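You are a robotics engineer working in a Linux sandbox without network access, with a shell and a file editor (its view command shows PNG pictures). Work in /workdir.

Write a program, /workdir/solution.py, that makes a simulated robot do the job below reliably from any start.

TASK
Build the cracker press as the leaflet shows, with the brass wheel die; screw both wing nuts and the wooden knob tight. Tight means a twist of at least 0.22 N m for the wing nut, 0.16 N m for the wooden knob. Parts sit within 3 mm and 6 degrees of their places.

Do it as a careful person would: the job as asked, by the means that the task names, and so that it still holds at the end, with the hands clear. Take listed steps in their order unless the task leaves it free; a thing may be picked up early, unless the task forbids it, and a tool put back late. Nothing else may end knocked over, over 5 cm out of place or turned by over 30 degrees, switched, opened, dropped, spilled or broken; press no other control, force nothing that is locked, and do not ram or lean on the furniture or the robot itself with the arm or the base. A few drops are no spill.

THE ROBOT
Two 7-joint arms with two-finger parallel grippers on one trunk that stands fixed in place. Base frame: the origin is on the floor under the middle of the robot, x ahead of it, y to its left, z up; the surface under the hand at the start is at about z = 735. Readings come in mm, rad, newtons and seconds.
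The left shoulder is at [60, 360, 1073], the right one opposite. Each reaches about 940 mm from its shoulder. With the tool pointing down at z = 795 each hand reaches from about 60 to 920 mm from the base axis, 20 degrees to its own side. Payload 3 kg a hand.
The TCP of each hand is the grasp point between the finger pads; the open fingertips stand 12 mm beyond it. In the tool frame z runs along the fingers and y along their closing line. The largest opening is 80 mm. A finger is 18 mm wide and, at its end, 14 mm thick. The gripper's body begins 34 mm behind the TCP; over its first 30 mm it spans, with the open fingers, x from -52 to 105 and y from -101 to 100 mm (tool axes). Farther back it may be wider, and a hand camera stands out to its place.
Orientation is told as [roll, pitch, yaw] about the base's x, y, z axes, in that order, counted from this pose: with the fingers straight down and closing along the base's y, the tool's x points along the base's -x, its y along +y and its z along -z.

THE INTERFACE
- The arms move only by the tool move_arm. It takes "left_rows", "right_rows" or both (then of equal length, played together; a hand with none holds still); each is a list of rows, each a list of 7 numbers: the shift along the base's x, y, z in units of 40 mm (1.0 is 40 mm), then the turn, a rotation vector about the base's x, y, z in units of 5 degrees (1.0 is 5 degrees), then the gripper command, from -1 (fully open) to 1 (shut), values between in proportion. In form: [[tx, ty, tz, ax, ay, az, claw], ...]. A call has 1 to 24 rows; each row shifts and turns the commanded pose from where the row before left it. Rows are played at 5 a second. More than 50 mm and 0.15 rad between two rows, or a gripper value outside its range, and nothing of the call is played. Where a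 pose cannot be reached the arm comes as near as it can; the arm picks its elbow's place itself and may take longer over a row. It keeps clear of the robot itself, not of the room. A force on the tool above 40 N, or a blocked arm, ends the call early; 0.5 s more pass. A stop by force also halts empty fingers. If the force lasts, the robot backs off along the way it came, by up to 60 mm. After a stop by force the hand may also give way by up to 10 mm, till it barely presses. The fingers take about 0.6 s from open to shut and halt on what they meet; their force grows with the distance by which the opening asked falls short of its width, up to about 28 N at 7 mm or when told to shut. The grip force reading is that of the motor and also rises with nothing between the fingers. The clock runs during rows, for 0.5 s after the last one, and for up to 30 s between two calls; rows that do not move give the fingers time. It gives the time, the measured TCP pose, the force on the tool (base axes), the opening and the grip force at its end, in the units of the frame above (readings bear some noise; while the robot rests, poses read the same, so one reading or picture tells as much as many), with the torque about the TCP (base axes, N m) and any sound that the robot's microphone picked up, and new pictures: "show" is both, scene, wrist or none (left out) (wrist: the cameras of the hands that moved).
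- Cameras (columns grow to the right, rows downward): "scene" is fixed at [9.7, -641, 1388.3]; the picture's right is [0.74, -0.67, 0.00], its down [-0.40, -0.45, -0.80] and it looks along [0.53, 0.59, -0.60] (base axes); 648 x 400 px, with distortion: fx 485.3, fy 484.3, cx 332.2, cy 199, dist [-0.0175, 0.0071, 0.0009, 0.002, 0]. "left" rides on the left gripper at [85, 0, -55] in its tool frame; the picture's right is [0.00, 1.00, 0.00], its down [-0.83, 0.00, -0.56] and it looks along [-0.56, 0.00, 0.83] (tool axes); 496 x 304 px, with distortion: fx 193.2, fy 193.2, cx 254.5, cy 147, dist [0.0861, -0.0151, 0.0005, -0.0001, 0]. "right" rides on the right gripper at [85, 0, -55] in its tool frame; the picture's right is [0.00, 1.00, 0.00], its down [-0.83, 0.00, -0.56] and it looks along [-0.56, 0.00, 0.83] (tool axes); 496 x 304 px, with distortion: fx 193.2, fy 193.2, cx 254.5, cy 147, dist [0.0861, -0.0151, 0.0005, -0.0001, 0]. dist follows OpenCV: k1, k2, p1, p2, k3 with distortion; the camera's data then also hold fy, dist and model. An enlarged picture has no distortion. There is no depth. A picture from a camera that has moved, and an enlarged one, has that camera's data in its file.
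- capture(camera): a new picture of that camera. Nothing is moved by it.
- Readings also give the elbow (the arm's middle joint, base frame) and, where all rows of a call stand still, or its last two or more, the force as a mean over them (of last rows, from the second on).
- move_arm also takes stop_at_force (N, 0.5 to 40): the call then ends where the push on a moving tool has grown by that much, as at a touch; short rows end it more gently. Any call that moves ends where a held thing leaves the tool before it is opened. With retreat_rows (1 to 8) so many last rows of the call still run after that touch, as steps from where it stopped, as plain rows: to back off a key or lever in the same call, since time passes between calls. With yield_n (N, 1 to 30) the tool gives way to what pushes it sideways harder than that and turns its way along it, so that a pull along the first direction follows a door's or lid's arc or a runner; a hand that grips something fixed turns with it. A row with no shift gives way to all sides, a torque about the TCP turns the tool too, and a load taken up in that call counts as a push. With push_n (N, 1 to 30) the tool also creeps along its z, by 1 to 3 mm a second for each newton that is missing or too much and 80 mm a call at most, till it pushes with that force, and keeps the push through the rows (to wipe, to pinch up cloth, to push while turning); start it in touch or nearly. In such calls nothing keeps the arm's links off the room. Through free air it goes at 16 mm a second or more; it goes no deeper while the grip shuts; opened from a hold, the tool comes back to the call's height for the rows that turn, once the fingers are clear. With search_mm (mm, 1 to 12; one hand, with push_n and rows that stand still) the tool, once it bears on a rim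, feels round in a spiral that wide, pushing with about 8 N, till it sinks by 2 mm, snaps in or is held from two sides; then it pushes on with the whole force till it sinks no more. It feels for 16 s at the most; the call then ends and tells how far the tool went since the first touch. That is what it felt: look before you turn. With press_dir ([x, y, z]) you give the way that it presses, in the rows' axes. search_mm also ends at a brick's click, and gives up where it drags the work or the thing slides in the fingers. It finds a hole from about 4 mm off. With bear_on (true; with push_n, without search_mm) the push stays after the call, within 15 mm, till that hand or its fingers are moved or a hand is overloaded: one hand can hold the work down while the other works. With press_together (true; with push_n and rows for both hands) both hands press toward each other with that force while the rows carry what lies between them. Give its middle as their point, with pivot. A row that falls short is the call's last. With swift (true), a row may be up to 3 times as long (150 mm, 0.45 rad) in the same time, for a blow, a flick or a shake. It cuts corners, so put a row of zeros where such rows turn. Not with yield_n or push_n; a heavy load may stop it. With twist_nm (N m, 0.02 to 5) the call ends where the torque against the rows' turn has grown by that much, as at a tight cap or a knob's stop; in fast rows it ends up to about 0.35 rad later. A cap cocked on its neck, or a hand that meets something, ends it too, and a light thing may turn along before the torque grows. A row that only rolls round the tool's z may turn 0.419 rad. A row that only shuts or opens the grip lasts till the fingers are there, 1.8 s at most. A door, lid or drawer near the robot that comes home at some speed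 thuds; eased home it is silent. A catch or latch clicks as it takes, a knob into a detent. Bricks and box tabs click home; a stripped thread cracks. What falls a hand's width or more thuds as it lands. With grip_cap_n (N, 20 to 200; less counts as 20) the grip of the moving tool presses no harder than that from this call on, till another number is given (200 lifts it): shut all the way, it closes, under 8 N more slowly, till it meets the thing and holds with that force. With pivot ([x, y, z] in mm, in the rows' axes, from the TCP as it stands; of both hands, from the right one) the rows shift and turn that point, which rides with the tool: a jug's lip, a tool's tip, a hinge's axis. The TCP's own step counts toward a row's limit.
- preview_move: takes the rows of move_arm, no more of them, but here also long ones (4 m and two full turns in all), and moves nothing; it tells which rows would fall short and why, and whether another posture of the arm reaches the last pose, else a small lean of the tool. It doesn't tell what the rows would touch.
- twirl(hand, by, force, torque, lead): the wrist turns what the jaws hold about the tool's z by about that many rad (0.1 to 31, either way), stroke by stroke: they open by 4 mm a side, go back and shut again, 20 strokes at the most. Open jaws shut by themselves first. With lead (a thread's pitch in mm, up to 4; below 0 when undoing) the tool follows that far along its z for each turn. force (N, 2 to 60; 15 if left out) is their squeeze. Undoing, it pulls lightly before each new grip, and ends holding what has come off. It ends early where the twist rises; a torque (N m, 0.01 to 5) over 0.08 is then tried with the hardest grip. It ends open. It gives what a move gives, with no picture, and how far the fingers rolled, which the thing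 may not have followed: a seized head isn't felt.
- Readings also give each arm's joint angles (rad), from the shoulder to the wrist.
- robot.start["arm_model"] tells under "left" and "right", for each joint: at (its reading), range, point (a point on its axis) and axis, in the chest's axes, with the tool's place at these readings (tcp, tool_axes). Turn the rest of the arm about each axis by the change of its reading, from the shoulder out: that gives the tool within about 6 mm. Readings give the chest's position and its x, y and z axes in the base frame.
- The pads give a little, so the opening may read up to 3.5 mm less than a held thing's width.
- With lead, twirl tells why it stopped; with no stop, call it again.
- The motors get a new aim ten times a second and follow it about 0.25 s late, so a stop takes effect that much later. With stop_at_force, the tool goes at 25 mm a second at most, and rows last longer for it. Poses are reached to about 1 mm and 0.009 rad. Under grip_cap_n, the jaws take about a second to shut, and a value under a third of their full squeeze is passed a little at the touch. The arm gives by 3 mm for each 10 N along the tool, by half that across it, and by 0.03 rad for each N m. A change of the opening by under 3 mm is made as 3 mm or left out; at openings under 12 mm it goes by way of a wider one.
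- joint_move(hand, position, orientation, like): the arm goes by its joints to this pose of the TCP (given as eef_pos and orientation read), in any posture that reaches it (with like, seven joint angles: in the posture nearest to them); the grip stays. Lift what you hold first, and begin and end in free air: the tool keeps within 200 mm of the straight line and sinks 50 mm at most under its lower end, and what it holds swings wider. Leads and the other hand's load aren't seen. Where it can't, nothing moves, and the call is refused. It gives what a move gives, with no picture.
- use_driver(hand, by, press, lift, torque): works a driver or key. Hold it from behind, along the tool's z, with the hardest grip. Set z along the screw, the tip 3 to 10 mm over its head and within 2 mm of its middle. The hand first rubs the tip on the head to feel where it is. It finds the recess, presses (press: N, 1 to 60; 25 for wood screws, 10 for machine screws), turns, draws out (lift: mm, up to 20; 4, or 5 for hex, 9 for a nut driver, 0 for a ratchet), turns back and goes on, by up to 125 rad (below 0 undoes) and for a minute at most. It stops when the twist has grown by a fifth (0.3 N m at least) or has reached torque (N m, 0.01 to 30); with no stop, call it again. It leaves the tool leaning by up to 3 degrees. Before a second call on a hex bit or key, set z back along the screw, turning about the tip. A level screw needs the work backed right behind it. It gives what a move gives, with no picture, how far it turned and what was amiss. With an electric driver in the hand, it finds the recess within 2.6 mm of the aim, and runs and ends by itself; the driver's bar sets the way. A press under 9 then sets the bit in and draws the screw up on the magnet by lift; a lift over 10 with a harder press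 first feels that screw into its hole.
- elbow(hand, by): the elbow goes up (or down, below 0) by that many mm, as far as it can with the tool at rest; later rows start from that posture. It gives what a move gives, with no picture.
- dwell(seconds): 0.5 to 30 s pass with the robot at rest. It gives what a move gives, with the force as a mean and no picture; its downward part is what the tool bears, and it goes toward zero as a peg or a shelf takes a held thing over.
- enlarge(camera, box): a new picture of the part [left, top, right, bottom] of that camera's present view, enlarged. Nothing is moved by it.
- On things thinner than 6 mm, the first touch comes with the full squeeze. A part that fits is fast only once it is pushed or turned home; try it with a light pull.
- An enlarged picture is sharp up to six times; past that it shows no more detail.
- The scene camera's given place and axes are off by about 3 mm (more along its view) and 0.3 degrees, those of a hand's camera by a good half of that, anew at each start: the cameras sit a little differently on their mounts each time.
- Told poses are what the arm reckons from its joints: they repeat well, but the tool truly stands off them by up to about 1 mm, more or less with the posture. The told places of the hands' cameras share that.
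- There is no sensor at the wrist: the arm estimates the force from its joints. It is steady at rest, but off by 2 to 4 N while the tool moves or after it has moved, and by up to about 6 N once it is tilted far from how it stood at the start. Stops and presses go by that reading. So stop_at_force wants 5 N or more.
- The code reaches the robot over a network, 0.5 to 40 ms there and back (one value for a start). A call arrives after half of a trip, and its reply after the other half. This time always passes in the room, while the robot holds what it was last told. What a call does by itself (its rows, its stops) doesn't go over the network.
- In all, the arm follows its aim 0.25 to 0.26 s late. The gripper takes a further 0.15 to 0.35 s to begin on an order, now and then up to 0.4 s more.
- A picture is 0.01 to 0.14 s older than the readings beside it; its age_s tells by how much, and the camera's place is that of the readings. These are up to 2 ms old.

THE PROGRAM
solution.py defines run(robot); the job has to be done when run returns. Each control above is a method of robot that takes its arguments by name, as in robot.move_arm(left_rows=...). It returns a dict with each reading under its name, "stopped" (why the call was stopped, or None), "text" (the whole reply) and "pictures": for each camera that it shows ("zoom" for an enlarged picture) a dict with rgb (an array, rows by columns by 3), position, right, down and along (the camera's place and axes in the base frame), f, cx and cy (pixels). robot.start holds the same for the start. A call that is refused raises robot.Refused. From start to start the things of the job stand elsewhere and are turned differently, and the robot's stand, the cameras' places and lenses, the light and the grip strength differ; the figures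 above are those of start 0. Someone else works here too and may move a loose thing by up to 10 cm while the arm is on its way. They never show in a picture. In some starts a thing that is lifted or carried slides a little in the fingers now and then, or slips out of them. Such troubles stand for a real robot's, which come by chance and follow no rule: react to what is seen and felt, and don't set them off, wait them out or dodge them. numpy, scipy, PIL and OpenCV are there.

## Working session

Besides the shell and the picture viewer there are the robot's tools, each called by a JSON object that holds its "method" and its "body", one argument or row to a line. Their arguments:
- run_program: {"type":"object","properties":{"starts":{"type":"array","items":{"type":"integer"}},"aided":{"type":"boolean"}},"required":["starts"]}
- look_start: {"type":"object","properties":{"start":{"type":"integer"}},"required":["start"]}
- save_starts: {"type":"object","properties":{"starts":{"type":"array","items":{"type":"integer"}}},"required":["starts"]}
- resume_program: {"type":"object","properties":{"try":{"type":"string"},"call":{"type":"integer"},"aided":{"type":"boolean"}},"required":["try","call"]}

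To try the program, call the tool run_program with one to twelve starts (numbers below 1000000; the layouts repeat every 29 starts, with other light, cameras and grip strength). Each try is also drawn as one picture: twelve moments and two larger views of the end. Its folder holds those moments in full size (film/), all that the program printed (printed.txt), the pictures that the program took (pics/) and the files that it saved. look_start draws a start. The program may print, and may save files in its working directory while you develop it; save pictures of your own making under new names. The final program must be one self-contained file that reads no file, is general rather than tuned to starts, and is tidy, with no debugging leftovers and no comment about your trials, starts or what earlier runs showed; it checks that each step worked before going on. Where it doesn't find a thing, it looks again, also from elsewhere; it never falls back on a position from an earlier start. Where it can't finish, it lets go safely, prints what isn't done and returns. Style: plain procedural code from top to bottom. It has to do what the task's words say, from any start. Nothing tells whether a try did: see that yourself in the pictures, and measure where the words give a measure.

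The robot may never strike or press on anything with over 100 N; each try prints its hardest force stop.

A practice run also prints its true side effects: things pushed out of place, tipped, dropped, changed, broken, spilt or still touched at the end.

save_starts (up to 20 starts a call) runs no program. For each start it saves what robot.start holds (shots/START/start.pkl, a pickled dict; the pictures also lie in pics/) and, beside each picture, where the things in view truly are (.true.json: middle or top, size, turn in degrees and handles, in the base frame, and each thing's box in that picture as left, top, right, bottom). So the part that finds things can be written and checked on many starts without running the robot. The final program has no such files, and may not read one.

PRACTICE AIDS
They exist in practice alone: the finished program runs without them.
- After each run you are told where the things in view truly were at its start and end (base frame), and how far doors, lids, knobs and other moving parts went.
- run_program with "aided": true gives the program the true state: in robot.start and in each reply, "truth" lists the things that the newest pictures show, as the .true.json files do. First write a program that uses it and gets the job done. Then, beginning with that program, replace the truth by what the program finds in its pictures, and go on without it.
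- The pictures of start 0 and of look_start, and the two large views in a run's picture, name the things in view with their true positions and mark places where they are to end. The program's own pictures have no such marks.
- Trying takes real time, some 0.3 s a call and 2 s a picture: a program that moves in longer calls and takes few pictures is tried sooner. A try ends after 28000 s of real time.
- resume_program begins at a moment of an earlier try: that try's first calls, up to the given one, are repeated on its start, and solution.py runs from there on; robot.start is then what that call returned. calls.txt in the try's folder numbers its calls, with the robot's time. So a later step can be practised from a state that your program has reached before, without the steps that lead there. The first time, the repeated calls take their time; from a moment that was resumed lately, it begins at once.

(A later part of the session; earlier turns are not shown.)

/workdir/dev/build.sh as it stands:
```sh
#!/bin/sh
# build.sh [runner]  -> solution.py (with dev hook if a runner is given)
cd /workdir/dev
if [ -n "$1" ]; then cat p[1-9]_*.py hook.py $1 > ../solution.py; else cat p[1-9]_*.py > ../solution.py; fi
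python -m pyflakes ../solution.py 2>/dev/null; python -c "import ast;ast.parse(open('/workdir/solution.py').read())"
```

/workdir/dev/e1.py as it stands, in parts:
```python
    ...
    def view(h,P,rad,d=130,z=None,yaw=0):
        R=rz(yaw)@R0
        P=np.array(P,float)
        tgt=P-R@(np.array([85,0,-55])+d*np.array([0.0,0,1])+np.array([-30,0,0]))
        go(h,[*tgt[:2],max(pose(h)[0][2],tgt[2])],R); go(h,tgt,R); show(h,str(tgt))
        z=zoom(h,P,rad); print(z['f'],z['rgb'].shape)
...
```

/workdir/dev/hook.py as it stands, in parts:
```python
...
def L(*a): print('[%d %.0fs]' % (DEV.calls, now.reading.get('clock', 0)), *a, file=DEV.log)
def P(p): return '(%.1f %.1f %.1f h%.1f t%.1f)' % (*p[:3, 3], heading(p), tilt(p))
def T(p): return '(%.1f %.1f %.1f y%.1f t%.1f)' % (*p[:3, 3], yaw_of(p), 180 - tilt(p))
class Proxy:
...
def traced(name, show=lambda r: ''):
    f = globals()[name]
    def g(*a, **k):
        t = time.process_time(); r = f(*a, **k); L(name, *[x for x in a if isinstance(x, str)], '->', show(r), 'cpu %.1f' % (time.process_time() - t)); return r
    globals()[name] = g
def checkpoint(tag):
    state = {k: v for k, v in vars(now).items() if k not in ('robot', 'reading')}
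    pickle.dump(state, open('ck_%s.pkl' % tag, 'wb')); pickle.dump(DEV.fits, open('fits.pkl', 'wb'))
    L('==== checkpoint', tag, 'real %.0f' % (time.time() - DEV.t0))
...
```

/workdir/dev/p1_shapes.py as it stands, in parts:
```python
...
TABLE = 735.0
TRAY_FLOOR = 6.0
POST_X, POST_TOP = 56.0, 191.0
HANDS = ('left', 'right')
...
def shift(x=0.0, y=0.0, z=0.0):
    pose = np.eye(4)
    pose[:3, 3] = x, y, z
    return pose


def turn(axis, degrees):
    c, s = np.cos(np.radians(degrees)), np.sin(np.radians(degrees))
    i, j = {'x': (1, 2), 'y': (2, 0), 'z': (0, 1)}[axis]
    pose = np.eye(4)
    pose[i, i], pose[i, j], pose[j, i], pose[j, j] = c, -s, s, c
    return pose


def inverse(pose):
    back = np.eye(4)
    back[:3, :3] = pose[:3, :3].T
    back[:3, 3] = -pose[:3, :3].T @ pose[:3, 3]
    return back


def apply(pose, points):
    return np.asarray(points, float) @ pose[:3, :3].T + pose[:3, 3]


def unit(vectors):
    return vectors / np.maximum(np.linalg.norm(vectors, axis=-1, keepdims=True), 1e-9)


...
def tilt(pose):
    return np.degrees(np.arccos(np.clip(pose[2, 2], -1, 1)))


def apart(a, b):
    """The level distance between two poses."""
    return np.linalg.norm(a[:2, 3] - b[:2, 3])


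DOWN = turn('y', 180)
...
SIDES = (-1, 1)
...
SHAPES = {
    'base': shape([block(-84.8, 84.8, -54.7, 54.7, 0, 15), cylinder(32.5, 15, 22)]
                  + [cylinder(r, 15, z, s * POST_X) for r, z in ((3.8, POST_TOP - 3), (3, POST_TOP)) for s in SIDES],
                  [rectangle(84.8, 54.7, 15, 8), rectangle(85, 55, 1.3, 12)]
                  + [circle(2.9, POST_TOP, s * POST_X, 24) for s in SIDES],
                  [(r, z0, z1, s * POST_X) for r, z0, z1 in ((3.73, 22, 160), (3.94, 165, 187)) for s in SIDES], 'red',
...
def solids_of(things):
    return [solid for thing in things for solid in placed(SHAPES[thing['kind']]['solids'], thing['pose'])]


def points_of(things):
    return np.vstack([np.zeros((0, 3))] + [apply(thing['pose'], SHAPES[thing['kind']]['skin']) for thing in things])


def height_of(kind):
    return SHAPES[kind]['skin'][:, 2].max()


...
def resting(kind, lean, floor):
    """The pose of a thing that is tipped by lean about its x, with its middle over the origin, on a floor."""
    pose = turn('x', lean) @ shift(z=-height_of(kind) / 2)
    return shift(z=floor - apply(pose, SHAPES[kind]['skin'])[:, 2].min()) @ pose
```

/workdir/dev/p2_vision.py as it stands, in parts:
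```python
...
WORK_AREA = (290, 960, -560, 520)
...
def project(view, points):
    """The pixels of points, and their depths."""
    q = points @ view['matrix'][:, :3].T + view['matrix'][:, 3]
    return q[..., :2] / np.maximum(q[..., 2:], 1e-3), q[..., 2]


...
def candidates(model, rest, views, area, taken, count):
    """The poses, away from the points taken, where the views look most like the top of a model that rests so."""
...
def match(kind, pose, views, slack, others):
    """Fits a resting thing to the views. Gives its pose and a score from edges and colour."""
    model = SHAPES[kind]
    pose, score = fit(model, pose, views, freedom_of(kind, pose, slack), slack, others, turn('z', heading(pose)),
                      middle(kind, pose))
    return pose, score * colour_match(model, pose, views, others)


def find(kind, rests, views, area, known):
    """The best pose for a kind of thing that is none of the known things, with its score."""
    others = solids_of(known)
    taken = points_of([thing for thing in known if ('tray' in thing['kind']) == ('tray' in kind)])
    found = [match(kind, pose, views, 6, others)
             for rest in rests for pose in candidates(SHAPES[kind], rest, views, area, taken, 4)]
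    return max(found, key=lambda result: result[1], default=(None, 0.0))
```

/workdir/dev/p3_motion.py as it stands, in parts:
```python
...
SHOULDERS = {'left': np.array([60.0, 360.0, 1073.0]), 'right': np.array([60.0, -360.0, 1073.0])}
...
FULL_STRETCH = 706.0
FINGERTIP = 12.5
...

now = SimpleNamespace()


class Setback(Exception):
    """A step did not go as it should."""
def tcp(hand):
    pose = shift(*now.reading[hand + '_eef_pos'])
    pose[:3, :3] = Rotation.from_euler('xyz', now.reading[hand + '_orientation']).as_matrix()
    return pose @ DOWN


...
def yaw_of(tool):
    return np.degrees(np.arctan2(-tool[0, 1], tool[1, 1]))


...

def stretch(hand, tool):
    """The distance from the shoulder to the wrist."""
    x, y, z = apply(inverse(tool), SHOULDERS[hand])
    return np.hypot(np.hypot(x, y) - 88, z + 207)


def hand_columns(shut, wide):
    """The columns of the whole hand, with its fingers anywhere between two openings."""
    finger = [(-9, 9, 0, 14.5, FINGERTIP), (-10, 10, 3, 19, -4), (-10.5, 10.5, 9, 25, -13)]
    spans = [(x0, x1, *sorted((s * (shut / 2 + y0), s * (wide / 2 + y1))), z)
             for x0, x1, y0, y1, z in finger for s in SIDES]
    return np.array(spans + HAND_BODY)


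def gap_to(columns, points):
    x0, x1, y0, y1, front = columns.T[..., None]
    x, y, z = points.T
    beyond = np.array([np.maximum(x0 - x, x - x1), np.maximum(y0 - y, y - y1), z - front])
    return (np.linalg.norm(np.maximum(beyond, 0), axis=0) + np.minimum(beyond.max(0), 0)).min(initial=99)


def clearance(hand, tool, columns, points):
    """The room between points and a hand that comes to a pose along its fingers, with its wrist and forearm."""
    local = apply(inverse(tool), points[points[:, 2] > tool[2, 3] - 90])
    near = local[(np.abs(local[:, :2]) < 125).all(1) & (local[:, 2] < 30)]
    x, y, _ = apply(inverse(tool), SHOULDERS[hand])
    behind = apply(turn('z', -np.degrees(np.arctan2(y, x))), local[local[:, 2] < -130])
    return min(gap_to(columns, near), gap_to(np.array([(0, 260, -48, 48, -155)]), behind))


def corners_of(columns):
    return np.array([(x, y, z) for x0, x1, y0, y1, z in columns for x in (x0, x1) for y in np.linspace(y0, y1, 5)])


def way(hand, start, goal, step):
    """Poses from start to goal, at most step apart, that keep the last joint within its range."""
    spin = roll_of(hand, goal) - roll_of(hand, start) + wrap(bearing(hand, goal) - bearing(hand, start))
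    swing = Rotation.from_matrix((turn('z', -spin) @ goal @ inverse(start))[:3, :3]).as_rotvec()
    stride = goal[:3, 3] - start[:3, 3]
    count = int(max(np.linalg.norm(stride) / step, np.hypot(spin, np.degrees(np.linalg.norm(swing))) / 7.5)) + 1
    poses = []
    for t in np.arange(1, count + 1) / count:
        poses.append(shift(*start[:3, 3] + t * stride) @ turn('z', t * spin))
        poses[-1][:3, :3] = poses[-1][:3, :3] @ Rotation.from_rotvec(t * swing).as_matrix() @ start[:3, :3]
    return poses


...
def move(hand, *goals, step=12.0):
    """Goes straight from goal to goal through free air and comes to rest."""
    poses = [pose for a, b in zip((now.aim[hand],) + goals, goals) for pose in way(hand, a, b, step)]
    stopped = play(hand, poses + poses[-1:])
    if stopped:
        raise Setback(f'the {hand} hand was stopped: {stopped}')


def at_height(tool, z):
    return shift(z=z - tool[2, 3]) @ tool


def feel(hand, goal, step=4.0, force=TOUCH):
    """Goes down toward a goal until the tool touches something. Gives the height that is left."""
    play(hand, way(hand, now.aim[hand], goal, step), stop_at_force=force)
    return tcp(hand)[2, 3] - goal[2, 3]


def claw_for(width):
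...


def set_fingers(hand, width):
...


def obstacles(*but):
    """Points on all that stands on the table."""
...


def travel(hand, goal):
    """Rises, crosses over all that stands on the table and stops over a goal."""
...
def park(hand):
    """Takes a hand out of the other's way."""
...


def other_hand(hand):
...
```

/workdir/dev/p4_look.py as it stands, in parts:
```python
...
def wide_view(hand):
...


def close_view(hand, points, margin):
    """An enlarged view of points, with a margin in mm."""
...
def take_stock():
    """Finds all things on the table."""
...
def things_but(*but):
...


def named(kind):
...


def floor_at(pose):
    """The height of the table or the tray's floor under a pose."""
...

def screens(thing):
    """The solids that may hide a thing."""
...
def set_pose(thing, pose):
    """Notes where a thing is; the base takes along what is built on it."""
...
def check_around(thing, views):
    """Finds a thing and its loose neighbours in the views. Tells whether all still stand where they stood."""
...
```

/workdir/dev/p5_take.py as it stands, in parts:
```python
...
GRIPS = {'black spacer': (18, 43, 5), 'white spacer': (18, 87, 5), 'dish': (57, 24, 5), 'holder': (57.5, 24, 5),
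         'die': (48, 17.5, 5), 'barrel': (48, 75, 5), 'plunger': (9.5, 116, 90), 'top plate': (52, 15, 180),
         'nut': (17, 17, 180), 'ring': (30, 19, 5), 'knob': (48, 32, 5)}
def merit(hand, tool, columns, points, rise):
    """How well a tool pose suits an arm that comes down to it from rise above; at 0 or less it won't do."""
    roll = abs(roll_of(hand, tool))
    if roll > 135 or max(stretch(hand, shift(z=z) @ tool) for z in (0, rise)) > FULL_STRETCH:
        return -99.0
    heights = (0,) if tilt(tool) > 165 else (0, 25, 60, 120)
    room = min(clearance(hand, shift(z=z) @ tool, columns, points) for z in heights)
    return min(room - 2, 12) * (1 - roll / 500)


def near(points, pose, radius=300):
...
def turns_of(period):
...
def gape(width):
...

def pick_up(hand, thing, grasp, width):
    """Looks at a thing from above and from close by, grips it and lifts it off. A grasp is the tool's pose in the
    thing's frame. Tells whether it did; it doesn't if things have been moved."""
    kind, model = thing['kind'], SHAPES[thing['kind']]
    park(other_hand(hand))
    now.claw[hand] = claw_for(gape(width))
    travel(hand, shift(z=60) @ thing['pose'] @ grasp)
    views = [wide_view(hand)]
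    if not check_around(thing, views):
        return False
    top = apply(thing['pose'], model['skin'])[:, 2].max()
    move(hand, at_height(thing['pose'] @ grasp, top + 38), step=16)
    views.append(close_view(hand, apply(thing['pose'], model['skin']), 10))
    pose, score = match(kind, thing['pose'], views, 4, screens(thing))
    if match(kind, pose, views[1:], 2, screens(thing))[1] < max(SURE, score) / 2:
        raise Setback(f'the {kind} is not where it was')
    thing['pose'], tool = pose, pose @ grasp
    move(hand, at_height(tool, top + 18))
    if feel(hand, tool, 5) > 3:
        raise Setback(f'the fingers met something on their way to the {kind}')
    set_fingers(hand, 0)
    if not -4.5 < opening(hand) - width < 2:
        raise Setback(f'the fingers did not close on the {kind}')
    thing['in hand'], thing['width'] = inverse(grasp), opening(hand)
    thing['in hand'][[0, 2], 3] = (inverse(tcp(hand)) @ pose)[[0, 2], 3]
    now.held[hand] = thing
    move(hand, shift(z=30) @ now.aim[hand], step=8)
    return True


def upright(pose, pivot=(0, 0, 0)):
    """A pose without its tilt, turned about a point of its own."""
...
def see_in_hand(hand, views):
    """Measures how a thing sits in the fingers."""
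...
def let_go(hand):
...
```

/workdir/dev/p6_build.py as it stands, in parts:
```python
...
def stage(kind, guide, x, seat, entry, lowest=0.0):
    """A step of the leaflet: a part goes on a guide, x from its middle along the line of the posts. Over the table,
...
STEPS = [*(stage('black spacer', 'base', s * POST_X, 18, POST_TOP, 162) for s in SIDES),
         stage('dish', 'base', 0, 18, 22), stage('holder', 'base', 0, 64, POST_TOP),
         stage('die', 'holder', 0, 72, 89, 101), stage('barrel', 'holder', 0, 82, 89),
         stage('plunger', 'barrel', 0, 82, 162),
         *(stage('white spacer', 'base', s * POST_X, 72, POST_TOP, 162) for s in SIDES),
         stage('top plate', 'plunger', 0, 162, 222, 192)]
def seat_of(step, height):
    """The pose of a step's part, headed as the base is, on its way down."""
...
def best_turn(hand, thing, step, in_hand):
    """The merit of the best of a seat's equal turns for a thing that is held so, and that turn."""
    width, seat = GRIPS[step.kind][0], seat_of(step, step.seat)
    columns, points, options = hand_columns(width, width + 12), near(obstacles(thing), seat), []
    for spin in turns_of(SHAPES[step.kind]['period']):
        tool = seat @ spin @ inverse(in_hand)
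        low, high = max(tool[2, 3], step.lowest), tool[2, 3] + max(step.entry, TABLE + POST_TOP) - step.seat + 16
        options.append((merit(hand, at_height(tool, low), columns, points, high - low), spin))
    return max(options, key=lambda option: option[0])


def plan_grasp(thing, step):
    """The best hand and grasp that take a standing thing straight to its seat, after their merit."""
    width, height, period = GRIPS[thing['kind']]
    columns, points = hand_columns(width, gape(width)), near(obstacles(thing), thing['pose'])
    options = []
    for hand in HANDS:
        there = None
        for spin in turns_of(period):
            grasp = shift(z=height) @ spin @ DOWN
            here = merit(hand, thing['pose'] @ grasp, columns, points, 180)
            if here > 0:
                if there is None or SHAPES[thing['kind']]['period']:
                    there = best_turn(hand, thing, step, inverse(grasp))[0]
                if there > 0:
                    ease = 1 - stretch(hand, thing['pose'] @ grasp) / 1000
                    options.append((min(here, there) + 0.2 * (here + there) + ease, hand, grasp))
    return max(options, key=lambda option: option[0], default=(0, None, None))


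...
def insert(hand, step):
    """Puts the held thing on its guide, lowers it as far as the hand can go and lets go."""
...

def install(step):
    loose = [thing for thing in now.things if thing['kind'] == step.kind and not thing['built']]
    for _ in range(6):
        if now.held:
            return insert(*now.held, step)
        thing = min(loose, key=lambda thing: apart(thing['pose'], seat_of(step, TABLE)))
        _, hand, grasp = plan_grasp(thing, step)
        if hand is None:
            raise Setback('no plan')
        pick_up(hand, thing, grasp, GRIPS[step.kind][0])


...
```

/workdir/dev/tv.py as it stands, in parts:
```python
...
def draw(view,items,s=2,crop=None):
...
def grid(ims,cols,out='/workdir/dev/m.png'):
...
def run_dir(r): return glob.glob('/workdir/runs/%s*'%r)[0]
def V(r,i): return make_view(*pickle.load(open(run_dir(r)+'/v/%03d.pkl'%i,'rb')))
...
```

{"method": "run_program", "body": {
  "starts": [0,10,13],
  "aided": true
}}

```text
start 0: the program ran to its end; ended at 147 s after 106 calls; force stops 0; side effects: none; picture: runs/015_start0/film.png
truly, at the start (base frame, mm): press base middle [538.0, -72.0, 830.0], turned -158.0 degrees; steel drip dish middle [539.0, 108.0, 750.0], turned -73.0 degrees; short black spacer middle [433.0, 117.0, 764.0], turned 180.0 degrees; long white spacer middle [598.0, 104.0, 786.0], turned -94.0 degrees; short black spacer middle [481.0, 228.0, 764.0], turned -152.0 degrees; long white spacer middle [658.0, 100.0, 786.0], turned -94.0 degrees; die holder middle [542.0, 229.0, 761.0], turned -94.0 degrees; red top plate middle [704.0, 224.0, 751.0], turned -83.0 degrees; brass wheel die middle [554.0, -361.0, 752.0], turned -89.0 degrees; press barrel middle [652.0, -284.0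, 781.0], turned -89.0 degrees; plunger middle [622.0, -368.0, 811.0], turned -112.0 degrees; blue stop ring middle [477.0, -437.0, 748.0], turned -89.0 degrees; wing nut middle [515.0, -459.0, 749.0], turned 98.0 degrees; wing nut middle [476.0, -357.0, 751.0], turned -89.0 degrees; wooden knob middle [585.0, -447.0, 761.0], turned 83.0 degrees; press parts tray middle [559.0, 193.0, 747.0], turned -94.0 degrees
truly, at the end (base frame, mm): press base middle [538.0, -72.0, 830.0], turned -158.0 degrees; steel drip dish middle [538.0, -71.0, 762.0], turned -161.0 degrees; short black spacer middle [486.0, -92.0, 776.0], turned 175.0 degrees; long white spacer middle [598.0, 104.0, 786.0], turned -94.0 degrees; short black spacer middle [590.0, -51.0, 776.0], turned 152.0 degrees; long white spacer middle [658.0, 100.0, 786.0], turned -94.0 degrees; die holder middle [539.0, -72.0, 811.0], turned -158.0 degrees; red top plate middle [704.0, 224.0, 751.0], turned -83.0 degrees; brass wheel die middle [554.0, -361.0, 752.0], turned -89.0 degrees; press barrel middle [652.0, -284.0, 781.0], turned -89.0 degrees; plunger middle [622.0, -368.0, 811.0], turned -112.0 degrees; blue stop ring middle [477.0, -437.0, 748.0], turned -89.0 degrees; wing nut middle [515.0, -459.0, 749.0], turned 98.0 degrees; wing nut middle [476.0, -357.0, 751.0], turned -89.0 degrees; wooden knob middle [585.0, -447.0, 761.0], turned 83.0 degrees; steel ribbon die middle [552.0, -283.0, 752.0], turned -89.0 degrees
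4 no plan
Traceback (most recent call last):
  File "solution.py", line 1115, in run
    install(step); checkpoint(k); break
    ~~~~~~~^^^^^^
  File "solution.py", line 1032, in install
    raise Setback('no plan')
<run_path>.Setback: no plan

start 10: the program ran to its end; ended at 12 s after 16 calls; force stops 0; side effects: none; picture: runs/015_start10/film.png
truly, at the start (base frame, mm): press base middle [623.0, -6.0, 830.0], turned -137.0 degrees; steel drip dish middle [520.0, 165.0, 750.0], turned -90.0 degrees; short black spacer middle [479.0, 230.0, 764.0], turned -131.0 degrees; long white spacer middle [650.0, 155.0, 786.0], turned -90.0 degrees; short black spacer middle [756.0, 139.0, 758.0], turned 64.0 degrees; long white spacer middle [710.0, 155.0, 786.0], turned -90.0 degrees; die holder middle [585.0, 275.0, 761.0], turned -90.0 degrees; red top plate middle [727.0, 263.0, 752.0], turned -27.0 degrees; brass wheel die middle [555.0, -288.0, 752.0], turned -73.0 degrees; press barrel middle [642.0, -178.0, 781.0], turned 171.0 degrees; plunger middle [648.0, -335.0, 811.0], turned 44.0 degrees; blue stop ring middle [536.0, -404.0, 748.0], turned 164.0 degrees; wing nut middle [457.0, -236.0, 751.0], turned -73.0 degrees; wing nut middle [465.0, -287.0, 749.0], turned -17.0 degrees; wooden knob middle [587.0, -360.0, 761.0], turned -73.0 degrees; press fittings tray middle [574.0, -283.0, 741.0], turned -73.0 degrees
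truly, at the end (base frame, mm): press base middle [623.0, -6.0, 830.0], turned -137.0 degrees; steel drip dish middle [520.0, 165.0, 750.0], turned -90.0 degrees; short black spacer middle [479.0, 230.0, 764.0], turned -131.0 degrees; long white spacer middle [650.0, 155.0, 786.0], turned -90.0 degrees; short black spacer middle [756.0, 139.0, 758.0], turned 64.0 degrees; long white spacer middle [710.0, 155.0, 786.0], turned -90.0 degrees; die holder middle [585.0, 275.0, 761.0], turned -90.0 degrees; red top plate middle [727.0, 263.0, 752.0], turned -27.0 degrees; brass wheel die middle [555.0, -288.0, 752.0], turned -73.0 degrees; press barrel middle [642.0, -178.0, 781.0], turned 171.0 degrees; plunger middle [648.0, -335.0, 811.0], turned 44.0 degrees; blue stop ring middle [536.0, -404.0, 748.0], turned 164.0 degrees; wing nut middle [457.0, -236.0, 751.0], turned -73.0 degrees; wing nut middle [465.0, -287.0, 749.0], turned -17.0 degrees; wooden knob middle [587.0, -360.0, 761.0], turned -73.0 degrees; cracker press leaflet middle [891.0, -74.0, 868.0], turned -87.0 degrees
0 no plan
Traceback (most recent call last):
  File "solution.py", line 1115, in run
    install(step); checkpoint(k); break
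    ~~~~~~~^^^^^^
  File "solution.py", line 1032, in install
    raise Setback('no plan')
<run_path>.Setback: no plan

start 13: the program ran to its end; ended at 157 s after 106 calls; force stops 0; side effects: none; picture: runs/015_start13/film.png
truly, at the start (base frame, mm): press base middle [532.0, -6.0, 830.0], turned -125.0 degrees; steel drip dish middle [511.0, 189.0, 750.0], turned -83.0 degrees; short black spacer middle [630.0, 371.0, 764.0], turned -72.0 degrees; long white spacer middle [641.0, 195.0, 786.0], turned -83.0 degrees; short black spacer middle [489.0, 282.0, 764.0], turned -83.0 degrees; long white spacer middle [701.0, 203.0, 786.0], turned -83.0 degrees; die holder middle [562.0, 306.0, 761.0], turned -83.0 degrees; red top plate middle [745.0, 296.0, 749.0], turned 14.0 degrees; brass wheel die middle [574.0, -261.0, 752.0], turned -92.0 degrees; press barrel middle [656.0, -177.0, 781.0], turned -148.0 degrees; plunger middle [673.0, -271.0, 811.0], turned -92.0 degrees; blue stop ring middle [662.0, -321.0, 748.0], turned 93.0 degrees; wing nut middle [473.0, -159.0, 749.0], turned -9.0 degrees; wing nut middle [470.0, -250.0, 749.0], turned 75.0 degrees; wooden knob middle [575.0, -362.0, 761.0], turned 75.0 degrees; steel ribbon die middle [577.0, -184.0, 752.0], turned -92.0 degrees
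truly, at the end (base frame, mm): press base middle [532.0, -6.0, 830.0], turned -125.0 degrees; steel drip dish middle [532.0, -5.0, 762.0], turned -53.0 degrees; short black spacer middle [564.0, 39.0, 776.0], turned -94.0 degrees; long white spacer middle [641.0, 195.0, 786.0], turned -83.0 degrees; short black spacer middle [499.0, -52.0, 776.0], turned -118.0 degrees; long white spacer middle [701.0, 203.0, 786.0], turned -83.0 degrees; die holder middle [532.0, -5.0, 811.0], turned -125.0 degrees; red top plate middle [745.0, 296.0, 749.0], turned 14.0 degrees; brass wheel die middle [574.0, -261.0, 752.0], turned -92.0 degrees; press barrel middle [656.0, -177.0, 781.0], turned -148.0 degrees; plunger middle [673.0, -271.0, 811.0], turned -92.0 degrees; blue stop ring middle [662.0, -321.0, 748.0], turned 93.0 degrees; wing nut middle [473.0, -159.0, 749.0], turned -9.0 degrees; wing nut middle [470.0, -250.0, 749.0], turned 75.0 degrees; wooden knob middle [575.0, -362.0, 761.0], turned 75.0 degrees; steel ribbon die middle [577.0, -184.0, 752.0], turned -92.0 degrees
4 no plan
Traceback (most recent call last):
  File "solution.py", line 1115, in run
    install(step); checkpoint(k); break
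    ~~~~~~~^^^^^^
  File "solution.py", line 1032, in install
    raise Setback('no plan')
<run_path>.Setback: no plan
```

```bash
cd /workdir/dev && cat > t.py <<'EOF'
from tv import *
def load(r,tag): vars(now).update(pickle.load(open(run_dir(r)+'/ck_%s.pkl'%tag,'rb')))
for r,k in (('015_start0',4),('015_start13',4),('015_start10',0)):
    load(r,'fail'); step=STEPS[k]
    for thing in now.things:
        if thing['kind']!=step.kind: continue
        width,height,period=GRIPS[thing['kind']]
        print(r,thing['kind'],thing['pose'][:3,3])
        for hand in HANDS:
            cols=hand_columns(width,gape(width)); pts=near(obstacles(thing),thing['pose'])
            print(hand,[int(merit(hand,thing['pose']@shift(z=height)@s@DOWN,cols,pts,180)) for s in turns_of(10)])
            print('  there',best_turn(hand,thing,step,inverse(shift(z=height)@DOWN))[0])
EOF
python t.py; grep -v "^.*   mv" ../runs/015_start0/log.txt | tail -32 | cut -c1-170; grep STOP ../runs/015_*/log.txt | cut -c1-220
```

```text
015_start0 die [ 553.79 -361.16  746.25]
left [-99, -99, -99, -99, -99, -99, -99, -99, -99, -99, -99, -99, -99, -99, -99, -99, -99, -99, -99, -99, -99, -99, -99, -99, -99, -99, -99, -99, -99, -99, -99, -99, -99, -99, -99, -99]
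  there -1.8279499603515386
right [5, 4, 5, 8, 3, -5, -9, -18, -28, -27, -16, -8, -3, -2, -4, -1, -2, -8, -99, -99, -99, -99, -99, -99, -99, -99, -99, -22, -14, -7, -3, -2, -4, -1, 5, 4]
  there -1.9683958767493874
015_start13 die [ 572.84 -261.86  745.91]
left [-99, -99, -99, -99, -99, -99, -99, -99, -99, -99, -99, -99, -99, -99, -99, -99, -99, -99, -99, -99, -99, -99, -99, -99, -99, -99, -99, -99, -99, -99, -99, -99, -99, -99, -99, -99]
  there -1.9093532595777325
right [5, 4, 6, 8, 8, 8, 0, -9, -7, -8, -8, -2, -8, -8, -8, -7, -3, -9, -8, 3, -99, -99, -99, -99, -99, -99, -99, -99, -99, -1, -7, -7, -7, -8, -3, 4]
  there -1.8329151528162746
015_start10 black spacer [477.93 229.24 741.53]
left [10, 10, 10, 9, 9, 9, 9, 8, -99, -99, -99, -99, -99, -99, -99, -99, -99, 8, 9, 9, 9, 9, 10, 10, 10, 10, 11, 11, 11, 11, 11, 11, 11, 11, 10, 10]
  there 2.9966856140016573
right [9, 9, 10, 10, 10, 10, 11, 11, 11, 11, 11, 11, 11, 11, 11, 10, 10, 10, 10, 9, 9, 9, 9, 8, -99, -99, -99, -99, -99, -99, -99, -99, -99, 8, 9, 9]
  there 2.9908784066778122
015_start10 black spacer [742.74 149.91 738.63]
left [-6, -3, -1, -4, -7, -10, -12, -12, -99, -99, -99, -99, -99, -99, -99, -99, -99, -8, -6, -6, -6, -5, -7, -11, -14, -15, -15, -16, -16, -16, -11, -6, -3, 0, 0, -6]
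  there 2.9966856140016573
right [-99, -99, -99, -99, -99, -99, -99, -99, -99, -99, -99, -99, -99, -99, -99, -99, -99, -99, -99, -99, -99, -99, -99, -99, -99, -99, -99, -99, -99, -99, -99, -99, -99, -99, -99, -99]
  there 2.9908784066778122
[56 80s] fit#32 base [20, 21, 22, 23, 25] (538.6 -70.7 735.3 h21.9 t0.1) moved [0.1 0.3 0.3] s0.80 err [0.5 1.2 0.8] yaw -158 tilt 0
[61 88s] fit#33 black spacer [26] (590.6 -50.4 753.7 h-53.1 t0.0) moved [ 0.4 -0.   0.7] s0.89 err [0.6 0.6 0.7] yaw 152 tilt 0
[61 88s] ==== checkpoint 1 real 197
[61 88s] plan_grasp -> (np.float64(4.4), 'left') cpu 0.8
[63 91s] fit#34 dish [27] (539.0 107.4 738.0 h-0.0 t0.0) moved [-1.5  2.2  1.1] s0.54 err [ 0.  -0.6 -3. ] yaw -73 tilt 0
[63 91s] fit#35 white spacer [27] (598.6 104.4 740.8 h0.0 t0.0) moved [-0.3 -2.1  1.3] s0.69 err [ 0.6  0.4 -0.2] yaw -94 tilt 0
[65 93s] fit#36 dish [27, 28] (539.4 108.3 741.4 h-0.0 t0.0) moved [0.4 0.8 3.4] s0.66 err [0.4 0.3 0.4] yaw -73 tilt 0
[65 93s] fit#37 dish [28] (539.5 108.2 741.3 h-0.0 t0.0) moved [ 0.1 -0.1 -0.1] s0.83 err [0.5 0.2 0.3] yaw -73 tilt 0
[71 102s] fit#38 base [29] (538.6 -71.1 735.2 h22.2 t0.0) moved [ 0.  -0.2  0.2] s0.77 err [0.6 0.9 0.7] yaw -158 tilt 0
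[74 105s] fit#39 base [29, 30, 31] (538.4 -71.3 735.3 h22.2 t0.0) moved [-0.2 -0.2  0.3] s0.78 err [0.4 0.7 0.8] yaw -158 tilt 0
[76 105s] fit#40 dish [31, 33] (517.3 -99.3 941.5 h-87.5 t0.4) moved [-0.6  0.   0.3] s0.72 err [ 0.3 -0.3  0.5] yaw -161 tilt 0
[76 105s] fit#41 base [29, 30, 31, 32] (538.5 -71.4 735.2 h22.2 t0.0) moved [ 0.  -0.   0.2] s0.77 err [0.5 0.7 0.7] yaw -158 tilt 0
[78 110s] fit#42 base [29, 30, 31, 32, 34] (538.5 -71.4 735.2 h22.1 t0.0) moved [ 0.  -0.   0.2] s0.72 err [0.5 0.7 0.7] yaw -158 tilt 0
[83 115s] fit#43 dish [35] (539.1 -70.9 753.2 h-87.9 t0.0) moved [-0.4  0.6  0.2] s0.92 err [1.1 0.1 0.2] yaw -161 tilt 0
[83 115s] ==== checkpoint 2 real 257
[83 115s] plan_grasp -> (np.float64(10.3), 'left') cpu 0.5
[85 120s] fit#44 holder [36] (542.6 229.3 748.8 h85.7 t0.2) moved [ 0.4 -0.9 -0.6] s0.82 err [0.6 0.3 0.3] yaw -94 tilt 0
[85 120s] fit#45 top plate [36] (701.6 221.8 742.1 h93.1 t1.9) moved [-1.6  2.1 -0.5] s0.50 err [-2.2 -2.1 -2.9] yaw -83 tilt 15
[85 120s] fit#46 white spacer [36] (598.7 104.0 740.9 h-0.0 t0.0) moved [ 0.1 -0.4  0.2] s0.71 err [ 0.7 -0.  -0.1] yaw -94 tilt 0
[85 120s] fit#47 white spacer [36] (658.4 100.1 741.3 h-0.0 t0.0) moved [0.7 0.4 0.1] s0.67 err [0.4 0.1 0.3] yaw -94 tilt 0
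[87 122s] fit#48 holder [36, 37] (542.6 229.3 749.1 h85.7 t0.4) moved [0.  0.  0.3] s0.82 err [0.5 0.3 0.6] yaw -94 tilt 0
[87 122s] fit#49 holder [37] (542.6 229.3 749.1 h85.7 t0.4) moved [-0.  0.  0.] s0.82 err [0.5 0.3 0.6] yaw -94 tilt 0
[93 131s] fit#50 base [38] (538.7 -71.0 735.8 h22.1 t0.0) moved [0.4 0.2 0.8] s0.82 err [0.7 1.  1.3] yaw -158 tilt 0
[96 135s] fit#51 base [38, 39, 40] (538.7 -71.4 735.4 h22.1 t0.0) moved [-0.2 -0.3  0.4] s0.53 err [0.7 0.6 0.9] yaw -158 tilt 0
[98 135s] fit#52 holder [40, 42] (519.4 -99.7 946.6 h22.5 t0.4) moved [ 0.3 -0.1 -0.1] s0.81 err [0.3 0.3 1.1] yaw -158 tilt 0
[98 135s] fit#53 base [38, 39, 40, 41] (538.7 -71.5 735.2 h22.1 t0.0) moved [ 0.  -0.1  0.2] s0.60 err [0.6 0.5 0.7] yaw -158 tilt 0
[100 136s] fit#54 base [38, 39, 40, 41, 43] (539.0 -71.2 735.8 h22.4 t0.0) moved [0.4 0.2 0.8] s0.72 err [0.9 0.7 1.3] yaw -158 tilt 0
[106 147s] fit#55 holder [44] (539.1 -71.6 799.4 h22.1 t0.5) moved [ 0.1 -0.4  0.4] s0.86 err [0.  0.5 0.9] yaw -158 tilt 0
[106 147s] ==== checkpoint 3 real 329
[106 147s] plan_grasp -> (0, None) cpu 0.4
[106 147s] SETBACK no plan
[106 147s] ==== checkpoint fail real 329
```

```bash
cd /workdir/dev && cat >> tv.py <<'EOF'
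def load(r,tag): vars(now).update(pickle.load(open(run_dir(r)+'/ck_%s.pkl'%tag,'rb')))
def crop(view,items,point,half=40,s=5):
    u,v=project(view,np.array([point],float))[0][0].round().astype(int); H,W=view['clear'].shape
    u=int(np.clip(u,half,W-half)); v=int(np.clip(v,half,H-half))
    return draw(view,items,s,(u-half,v-half,u+half,v+half))
EOF
cat > t.py <<'EOF'
from tv import *
r='015_start10'; load(r,'fail')
views=[V(r,i) for i in (2,4,5,6,7,8)]
th=[t for t in now.things if t['kind']=='black spacer' and t['pose'][0,3]>700][0]
m=SHAPES['black spacer']
print(match('black spacer',shift(756,139,735),views,3,screens(th))[1],match('black spacer',th['pose'],views,3,screens(th))[1])
known=things_but(th)
for p in candidates(m,resting('black spacer',0,739),views,WORK_AREA,points_of([t for t in known if 'tray' not in t['kind']]),6):
    q,s=match('black spacer',p,views,6,solids_of(known)); print(p[:3,3],q[:3,3],s)
grid([crop(v,[(m,th['pose'],screens(th))],(750,145,760),35,4) for v in views],3)
EOF
python t.py
```

```text
0.506267495009426 0.16992809470201908
[485. 245. 739.] [484.35 245.1  737.72] 0.08600620372555294
[ 415.  -207.5  739. ] [ 415.84 -210.83  734.28] 0.17917120895735159
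[ 435.  -272.5  739. ] [ 437.03 -273.89  739.42] 0.13053619498239152
[742.5 150.  739. ] [742.75 149.88 738.72] 0.17548021228090518
[752.5 140.  739. ] [756.13 137.3  734.72] 0.5241264687579636
[ 435.  -202.5  739. ] [ 438.12 -203.21  734.9 ] 0.09122043458395128
```

View /workdir/dev/m.png

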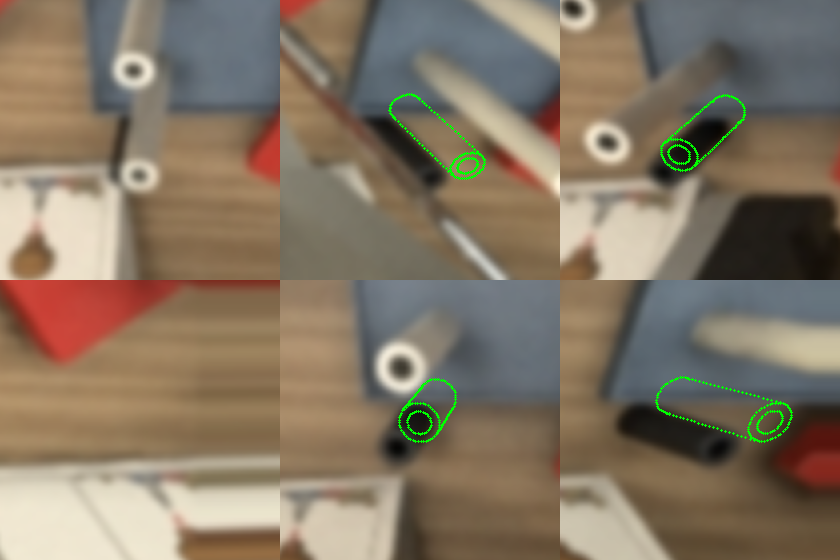

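```bash
cd /workdir/dev && python - <<'EOF'
s=open('p2_vision.py').read()
old=s[s.index("    found = [match(kind, pose, views, 6, others)"):]
new='''    lists = [candidates(SHAPES[kind], rest, views, area, taken, 12) for rest in rests]
    best = None, 0.0
    for rank in range(12):
        if rank < 4 or best[1] < 0.45:
            found = [match(kind, poses[rank], views, 6, others) for poses in lists if rank < len(poses)]
            best = max([best] + found, key=lambda result: result[1])
    return best
'''
s=s.replace(old,new)
open('p2_vision.py','w').write(s)

s=open('p3_motion.py').read()
old=s[s.index("def stretch("):s.index("def hand_columns")]
new='''def arm_frame(hand, tool):
    """The tool's frame, turned about its z so that its x points to the shoulder's side."""
    x, y, _ = apply(inverse(tool), SHOULDERS[hand])
    return tool @ turn('z', np.degrees(np.arctan2(y, x)))


def wrist(hand, tool):
    return apply(arm_frame(hand, tool), (88, 0, -207))


def stretch(hand, tool):
    return np.linalg.norm(wrist(hand, tool) - SHOULDERS[hand])


'''
s=s.replace(old,new)
old=s[s.index("    local = apply(inverse(tool), points[points"):s.index("def corners_of")]
new='''    points = points[points[:, 2] > tool[2, 3] - 90]
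    local, behind = apply(inverse(tool), points), apply(inverse(arm_frame(hand, tool)), points)
    return min(gap_to(columns, local[(np.abs(local[:, :2]) < 125).all(1) & (local[:, 2] < 30)]),
               gap_to(FOREARM, behind[(behind[:, 2] < -130) & (points[:, 2] > TABLE + 50)]))


'''
s=s.replace(old,new)
s=s.replace('''
now = SimpleNamespace()''','''FOREARM = np.array([(0, 260, -48, 48, -155)])

now = SimpleNamespace()''')
s=s.replace('''def way(hand''','''def clears_floor(tool, columns, floor):
    """Whether the fingers stay just over a floor, and the rest of the hand a little more."""
    corners = corners_of(columns)
    return (apply(tool, corners)[:, 2] > floor + np.where(corners[:, 2] > -30, 1, 4)).all()


def way(hand''')
open('p3_motion.py','w').write(s)

s=open('p5_take.py').read()
s=s.replace('''    if roll > 135 or max(stretch(hand, shift(z=z) @ tool) for z in (0, rise)) > FULL_STRETCH:
''','''    reach = max(stretch(hand, shift(z=z) @ tool) for z in (0, rise))
    if roll > 135 or reach > FULL_STRETCH or wrist(hand, tool)[2] < TABLE + 120:
''')
open('p5_take.py','w').write(s)

s=open('p6_build.py').read()
s=s.replace("near(obstacles(thing), seat), []","near(obstacles(thing, *guides), seat), []").replace('''    width, seat = GRIPS[step.kind][0], seat_of(step, step.seat)
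''','''    width, seat = GRIPS[step.kind][0], seat_of(step, step.seat)
    guides = [named(step.guide)] if step.lowest > TABLE and not step.x else []
''')
s=s.replace('''def plan_grasp(thing, step):
    """The best hand and grasp that take a standing thing straight to its seat, after their merit."""
''','''def plan_grasp(thing, step, pose):
    """The best hand and grasp, after their merit, that take a thing that stands so straight to its seat."""
''').replace("near(obstacles(thing), thing['pose'])\n    options = []\n    for hand in HANDS:","near(obstacles(thing), pose)\n    options = []\n    for hand in HANDS * (tilt(pose) < 25):")
s=s.replace("here = merit(hand, thing['pose'] @ grasp, columns, points, 180)","here = merit(hand, pose @ grasp, columns, points, 180)").replace("stretch(hand, thing['pose'] @ grasp) / 1000","stretch(hand, pose @ grasp) / 1000")
s=s[:s.index("def install(step)")]
open('p6_build.py','w').write(s)
EOF
sed -i 's/for hand in HANDS \* (tilt(pose) < 25):/for hand in HANDS if tilt(pose) < 25 else ():/' p6_build.py
cat > p7_shift.py <<'EOF'
# ---------------------------------------------------------------- making things ready to be taken

# How a thing that lies on its side is held: its width and how far from its foot.
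SIDE_GRIPS = {'nut': (37.5, 14), 'ring': (30, 8), 'black spacer': (18, 38), 'white spacer': (18, 70),
              'barrel': (48, 66), 'plunger': (9.5, 100), 'knob': (48, 29), 'die': (48, 6), 'dish': (57, 12)}
STEEPEST = 56


def slanted_grasps(thing):
    """Grasps with a leaning tool, each with its width and with the part of it that the thing will not follow."""
    kind, pose = thing['kind'], thing['pose']
    if tilt(pose) < 45:
        width, height, period = GRIPS[kind]
        return [(shift(z=height) @ spin @ DOWN @ turn('y', lean), width, turn('x', cock))
                for spin in turns_of(max(period, 15)) for lean in (0, -10, 10, -20, 20, 30)
                for cock in ((0, -8, 8) if period > 90 else (0,))]
    width, height = SIDE_GRIPS.get(kind, (0, 0))
    return [(shift(z=height) @ turn('z', spin) @ DOWN @ turn('y', lean) @ shift(z=-depth), width, np.eye(4))
            for spin in (-90, 90) for lean in range(-140, 141, 4) for depth in (4, 7, 9) if width]


def stance(kind, in_hand, width):
    """The pose, over a floor at the origin, in which a hand can stand a thing that it holds so most nearly upright."""
    points, tool = SHAPES[kind]['skin'], inverse(in_hand)
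    foot = np.hypot(*points[points[:, 2] < 1, :2].T).max()
    axis = unit(np.cross(tool[:3, 2], (0, 0, -1)))
    for degrees in np.arange(0, 0.8 * np.degrees(np.arctan2(foot, height_of(kind) / 2)), 2):
        pose = np.eye(4)
        pose[:3, :3] = Rotation.from_rotvec(degrees * axis, degrees=True).as_matrix()
        pose[2, 3] = -apply(pose, points)[:, 2].min()
        if tilt(pose @ tool) > 180 - STEEPEST and clears_floor(pose @ tool, hand_columns(width, width + 12), 0):
            return pose
    return None


def free_spots(thing):
    """Places on the trays' floors with room for a thing, the roomiest and nearest first."""
    grid = [shift(x, y, TRAY_FLOOR) for x in range(-100, 101, 20) for y in range(-110, 111, 20)]
    spots = [at_height(tray['pose'] @ place, TABLE + TRAY_FLOOR)[:3, 3]
             for tray in now.things if 'tray' in tray['kind'] for place in grid]
    room = cKDTree(obstacles(thing)[:, :2]).query(np.array(spots)[:, :2])[0]
    ranked = sorted(zip(room, spots), key=lambda pair: apart(shift(*pair[1]), thing['pose']) / 8 - min(pair[0], 50))
    return [shift(*spot) for room, spot in ranked if room > 22]


def plan_put(hand, thing, in_hand, width, step):
    """A pose in which to stand a held thing, from which it can then be taken straight to its seat."""
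    kind, columns = thing['kind'], hand_columns(width, width + 12)
    standing, everything = stance(kind, in_hand, width), obstacles(thing)
    tree, trials = cKDTree(everything[:, :2]), 0
    for spot in free_spots(thing)[:40] if standing is not None else ():
        points, poses = near(everything, spot), [spot @ spin @ standing for spin in turns_of(15)]
        poses = [pose for pose in poses if tree.query(apply(pose, SHAPES[kind]['skin'])[::7, :2])[0].min() > 12]
        merits = [merit(hand, pose @ inverse(in_hand), columns, points, 180) for pose in poses]
        if max(merits, default=0) > 5:
            pose, trials = poses[np.argmax(merits)], trials + 1
            if plan_grasp(thing, step, at_height(upright(pose), spot[2, 3]))[0] > 3:
                return pose
            if trials > 5:
                break
    return None


def plan_shift(thing, step):
    """The hand, grasp, cocking and width with which to take a thing that is on its side, far off or hemmed in."""
    pose, options = thing['pose'], []
    points, floor = near(obstacles(thing), pose), min(floor_at(pose), points_of([thing])[:, 2].min() + 3)
    for grasp, width, cock in slanted_grasps(thing):
        tool, columns = pose @ grasp @ cock, hand_columns(width, gape(width))
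        if tilt(tool) > 180 - STEEPEST and clears_floor(tool, columns, floor):
            standing = stance(thing['kind'], inverse(grasp), width)
            for hand in HANDS if standing is not None else ():
                value = merit(hand, tool, columns, points, 180)
                cost = tilt(standing) / 3 + (180 - tilt(tool)) / 10 + tilt(cock) + stretch(hand, tool) / 200
                if value > 0:
                    options.append((min(value, 6) - cost, hand, grasp, cock, width))
    for _, hand, grasp, cock, width in sorted(options, key=lambda option: -option[0])[:6]:
        if plan_put(hand, thing, inverse(grasp), width, step) is not None:
            return hand, grasp, cock, width
    raise Setback(f'there is no way to take the {thing["kind"]}')


def set_down(hand, step):
    """Stands the held thing on a free spot."""
    thing = now.held[hand]
    pose = plan_put(hand, thing, thing['in hand'], thing['width'], step)
    if pose is None:
        raise Setback(f'there is no place to put the {thing["kind"]}')
    tool = pose @ inverse(thing['in hand'])
    travel(hand, shift(z=60) @ tool)
    move(hand, shift(z=12) @ tool)
    feel(hand, shift(z=-1) @ tool, 2)
    let_go(hand)
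    thing['pose'], thing['level'] = at_height(upright(pose), floor_at(pose)), TRAY_FLOOR
    move(hand, shift(z=40) @ now.aim[hand], step=10)


def bring_base_near():
    """Where a post is beyond an arm's reach, slides the base toward the robot, with the fingers spread in its ring."""
    base = named('base')
    tree, rim = cKDTree(obstacles(base)[:, :2]), SHAPES['base']['edges'][:, :3]

    def beyond(pose):
        posts = apply(pose, [(s * POST_X, 0, 0) for s in SIDES])
        return max(np.linalg.norm((posts - shoulder)[:, :2], axis=1).max() for shoulder in SHOULDERS.values()) - 765

    def free(stride):
        return all(tree.query(apply(shift(*t * stride) @ base['pose'], rim)[:, :2])[0].min() > 8 for t in (0.5, 1))

    if beyond(base['pose']) <= 0:
        return True
    strides = [np.array([-x, y]) for x in range(0, 131, 5) for y in range(-60, 61, 5)]
    strides.sort(key=lambda stride: 10 * max(beyond(shift(*stride) @ base['pose']) + 5, 0) + np.hypot(*stride))
    stride = next(filter(free, strides), np.zeros(2))
    points = near(obstacles(), base['pose'])
    points = points[points[:, 2] > TABLE + 30]
    grasps = [(hand, shift(z=18 + FINGERTIP) @ spin @ DOWN) for hand in HANDS for spin in turns_of(5)]
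    hand, grasp = max(grasps, key=lambda option: merit(option[0], base['pose'] @ option[1], hand_columns(0, 36),
                                                       points, 190))
    park(other_hand(hand))
    now.claw[hand] = claw_for(10)
    travel(hand, base['pose'] @ grasp)
    if check_around(base, [wide_view(hand)]):
        move(hand, shift(z=160) @ base['pose'] @ grasp, shift(z=15) @ base['pose'] @ grasp)
        if feel(hand, shift(z=-2) @ base['pose'] @ grasp, 2) < 5:
            move(hand, shift(z=0.8) @ at_height(now.aim[hand], tcp(hand)[2, 3]))
            set_fingers(hand, 32)
            move(hand, shift(*stride) @ now.aim[hand], step=5)
            set_pose(base, shift(*stride) @ base['pose'])
            set_fingers(hand, 10)
        move(hand, shift(z=190) @ now.aim[hand], step=16)
        check_around(base, [wide_view(hand)])
    return beyond(base['pose']) <= 0


EOF
cat > p9_job.py <<'EOF'
# ---------------------------------------------------------------- the job

def fetch(step):
    """Takes a step's part in a hand that can bring it to its seat, first standing it elsewhere if need be."""
    for _ in range(8):
        loose = [thing for thing in things_but() if thing['kind'] == step.kind and not thing['built']]
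        if not loose:
            raise Setback(f'no {step.kind} is to be found')
        plans = [(*plan_grasp(thing, step, thing['pose']), thing) for thing in loose]
        _, hand, grasp, thing = max(plans, key=lambda plan: plan[0])
        if hand:
            if pick_up(hand, thing, grasp, GRIPS[step.kind][0]):
                return
        else:
            hand, grasp, cock, width = plan_shift(thing, step)
            if pick_up(hand, thing, grasp, width, cock):
                see_in_hand(hand, [close_view(hand, points_of([thing]), 8)])
                set_down(hand, step)
    raise Setback(f'the {step.kind} cannot be taken')


def install(step):
    if not now.held:
        fetch(step)
    insert(*now.held, step)


def begin(robot):
    now.robot, now.reading, now.things = robot, robot.start, []
    now.claw, now.held, now.mount, now.wood, now.lens = dict.fromkeys(HANDS, -1.0), {}, {}, {}, {}
    now.aim = {hand: tcp(hand) for hand in HANDS}


def run(robot):
    begin(robot)
    take_stock()
    for step in STEPS:
        install(step)
EOF
python - <<'EOF'
s=open('/workdir/dev/p5_take.py').read()
s=s.replace('''def pick_up(hand, thing, grasp, width):
    """Looks at a thing from above and from close by, grips it and lifts it off. A grasp is the tool's pose in the
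    thing's frame. Tells whether it did; it doesn't if things have been moved."""
    kind, model = thing['kind'], SHAPES[thing['kind']]
''','''def pick_up(hand, thing, grasp, width, cock=np.eye(4)):
    """Looks at a thing from above and from close by, grips it and lifts it off. A grasp is the tool's pose in the
    thing's frame once the fingers are shut; they come to it turned by cock. Tells whether it took the thing; it
    doesn't if things have been moved."""
    kind, model, approach = thing['kind'], SHAPES[thing['kind']], grasp @ cock
''')
s=s.replace("travel(hand, shift(z=60) @ thing['pose'] @ grasp)","travel(hand, shift(z=60) @ thing['pose'] @ approach)").replace("at_height(thing['pose'] @ grasp, top + 38)","at_height(thing['pose'] @ approach, top + 38)").replace("thing['pose'], tool = pose, pose @ grasp","thing['pose'], tool = pose, pose @ approach")
open('/workdir/dev/p5_take.py','w').write(s)
EOF
cat > r1.py <<'EOF'
traced('plan_shift', lambda r: (r[0], T(r[1]), r[3]))
traced('plan_put', lambda r: r is not None and P(r))
traced('bring_base_near', lambda r: r)
def steps_from(first):
    try:
        if first < 0:
            take_stock(); checkpoint('stock'); bring_base_near(); checkpoint('base')
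        for k, step in list(enumerate(STEPS))[max(first,0):]:
            for attempt in range(2):
                try:
                    install(step); checkpoint(k); break
                except Setback as why:
                    L('SETBACK', why); print(k, why)
                    if not now.held: raise
            else: break
    except Exception:
        traceback.print_exc(file=sys.stdout); checkpoint('fail')
def run(robot):
    begin(Proxy(robot)); steps_from(-1)
EOF
./build.sh r1.py; cat > t.py <<'EOF'
from tv import *
STEPS.append(stage('nut','base',56,174,191,191))
for r in ('015_start0','015_start13','015_start10'):
    load(r,'fail'); step=STEPS[-1]
    now.things=[t for t in now.things if t['kind'] in ('nut','ring','knob','spare die','base','leaflet') or 'tray' in t['kind']]
    for thing in now.things:
        if thing['kind']!='nut': continue
        t=time.time()
        print(r,thing['pose'][:3,3],tilt(thing['pose']),plan_grasp(thing,step,thing['pose'])[:2])
        if tilt(thing['pose'])>45:
            hand,grasp,cock,width=plan_shift(thing,step); tool=thing['pose']@grasp
            put=plan_put(hand,thing,inverse(grasp),width,step); t2=put@inverse(inverse(grasp))
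            print('  ',hand,tool[:3,3],yaw_of(tool),180-tilt(tool),tool[2,0],'put',put[:3,3],tilt(put),yaw_of(t2),180-tilt(t2),time.time()-t)
EOF
python t.py
```

```text
015_start0 [ 505.08 -460.54  749.49] 90.03010566225245 (0, None)Traceback (most recent call last):
  File "/workdir/dev/t.py", line 11, in <module>
    hand,grasp,cock,width=plan_shift(thing,step); tool=thing['pose']@grasp
                          ~~~~~~~~~~^^^^^^^^^^^^
  File "/workdir/dev/p7_shift.py", line 80, in plan_shift
    raise Setback(f'there is no way to take the {thing["kind"]}')
tv.Setback: there is no way to take the nut
```

```bash
cd /workdir/dev && cat > t2.py <<'EOF'
from tv import *
STEPS.append(stage('nut','base',56,174,191,191))
load('015_start0','fail'); step=STEPS[-1]
now.things=[t for t in now.things if t['kind'] in ('nut','ring','knob','spare die','base','leaflet') or 'tray' in t['kind']]
thing=named('nut'); pose=thing['pose']; print(floor_at(pose), points_of([thing])[:,2].min(), [(t['kind'],t['pose'][:3,3]) for t in now.things])
points=near(obstacles(thing),pose)
for grasp,width,cock in slanted_grasps(thing):
    tool=pose@grasp; cols=hand_columns(width,gape(width))
    if tilt(tool)>180-STEEPEST and clears_floor(tool,cols,741):
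        st=stance('nut',inverse(grasp),width)
        if st is not None: print(round(yaw_of(tool)),round(180-tilt(tool)),round(tool[2,0],2),round(tool[2,3],1),'res',round(tilt(st)),[round(merit(h,tool,cols,points,180),1) for h in HANDS])
EOF
python t2.py
```

```text
741.0 741.2212603561186 [('leaflet', array([ 773.86, -123.01,  740.  ])), ('base', array([538.91, -71.29, 735.  ])), ('ring', array([ 477.  , -437.91,  740.55])), ('knob', array([ 584.99, -448.26,  740.11])), ('spare die', array([ 552.15, -282.96,  746.36])), ('nut', array([ 505.08, -460.54,  749.49])), ('nut', array([ 475.36, -357.17,  740.29])), ('left tray', array([558.69, 193.31, 731.55])), ('right tray', array([ 574.15, -361.84,  731.05]))]
-173 26 -0.44 757.6 res 12 [-99.0, -99.0]
-173 22 -0.38 757.8 res 16 [-99.0, -99.0]
-173 18 -0.31 758.0 res 20 [-99.0, -99.0]
-173 14 -0.24 758.2 res 24 [-99.0, -99.0]
-173 10 -0.17 756.4 res 28 [-99.0, -99.0]
-173 10 -0.17 758.3 res 28 [-99.0, -99.0]
```

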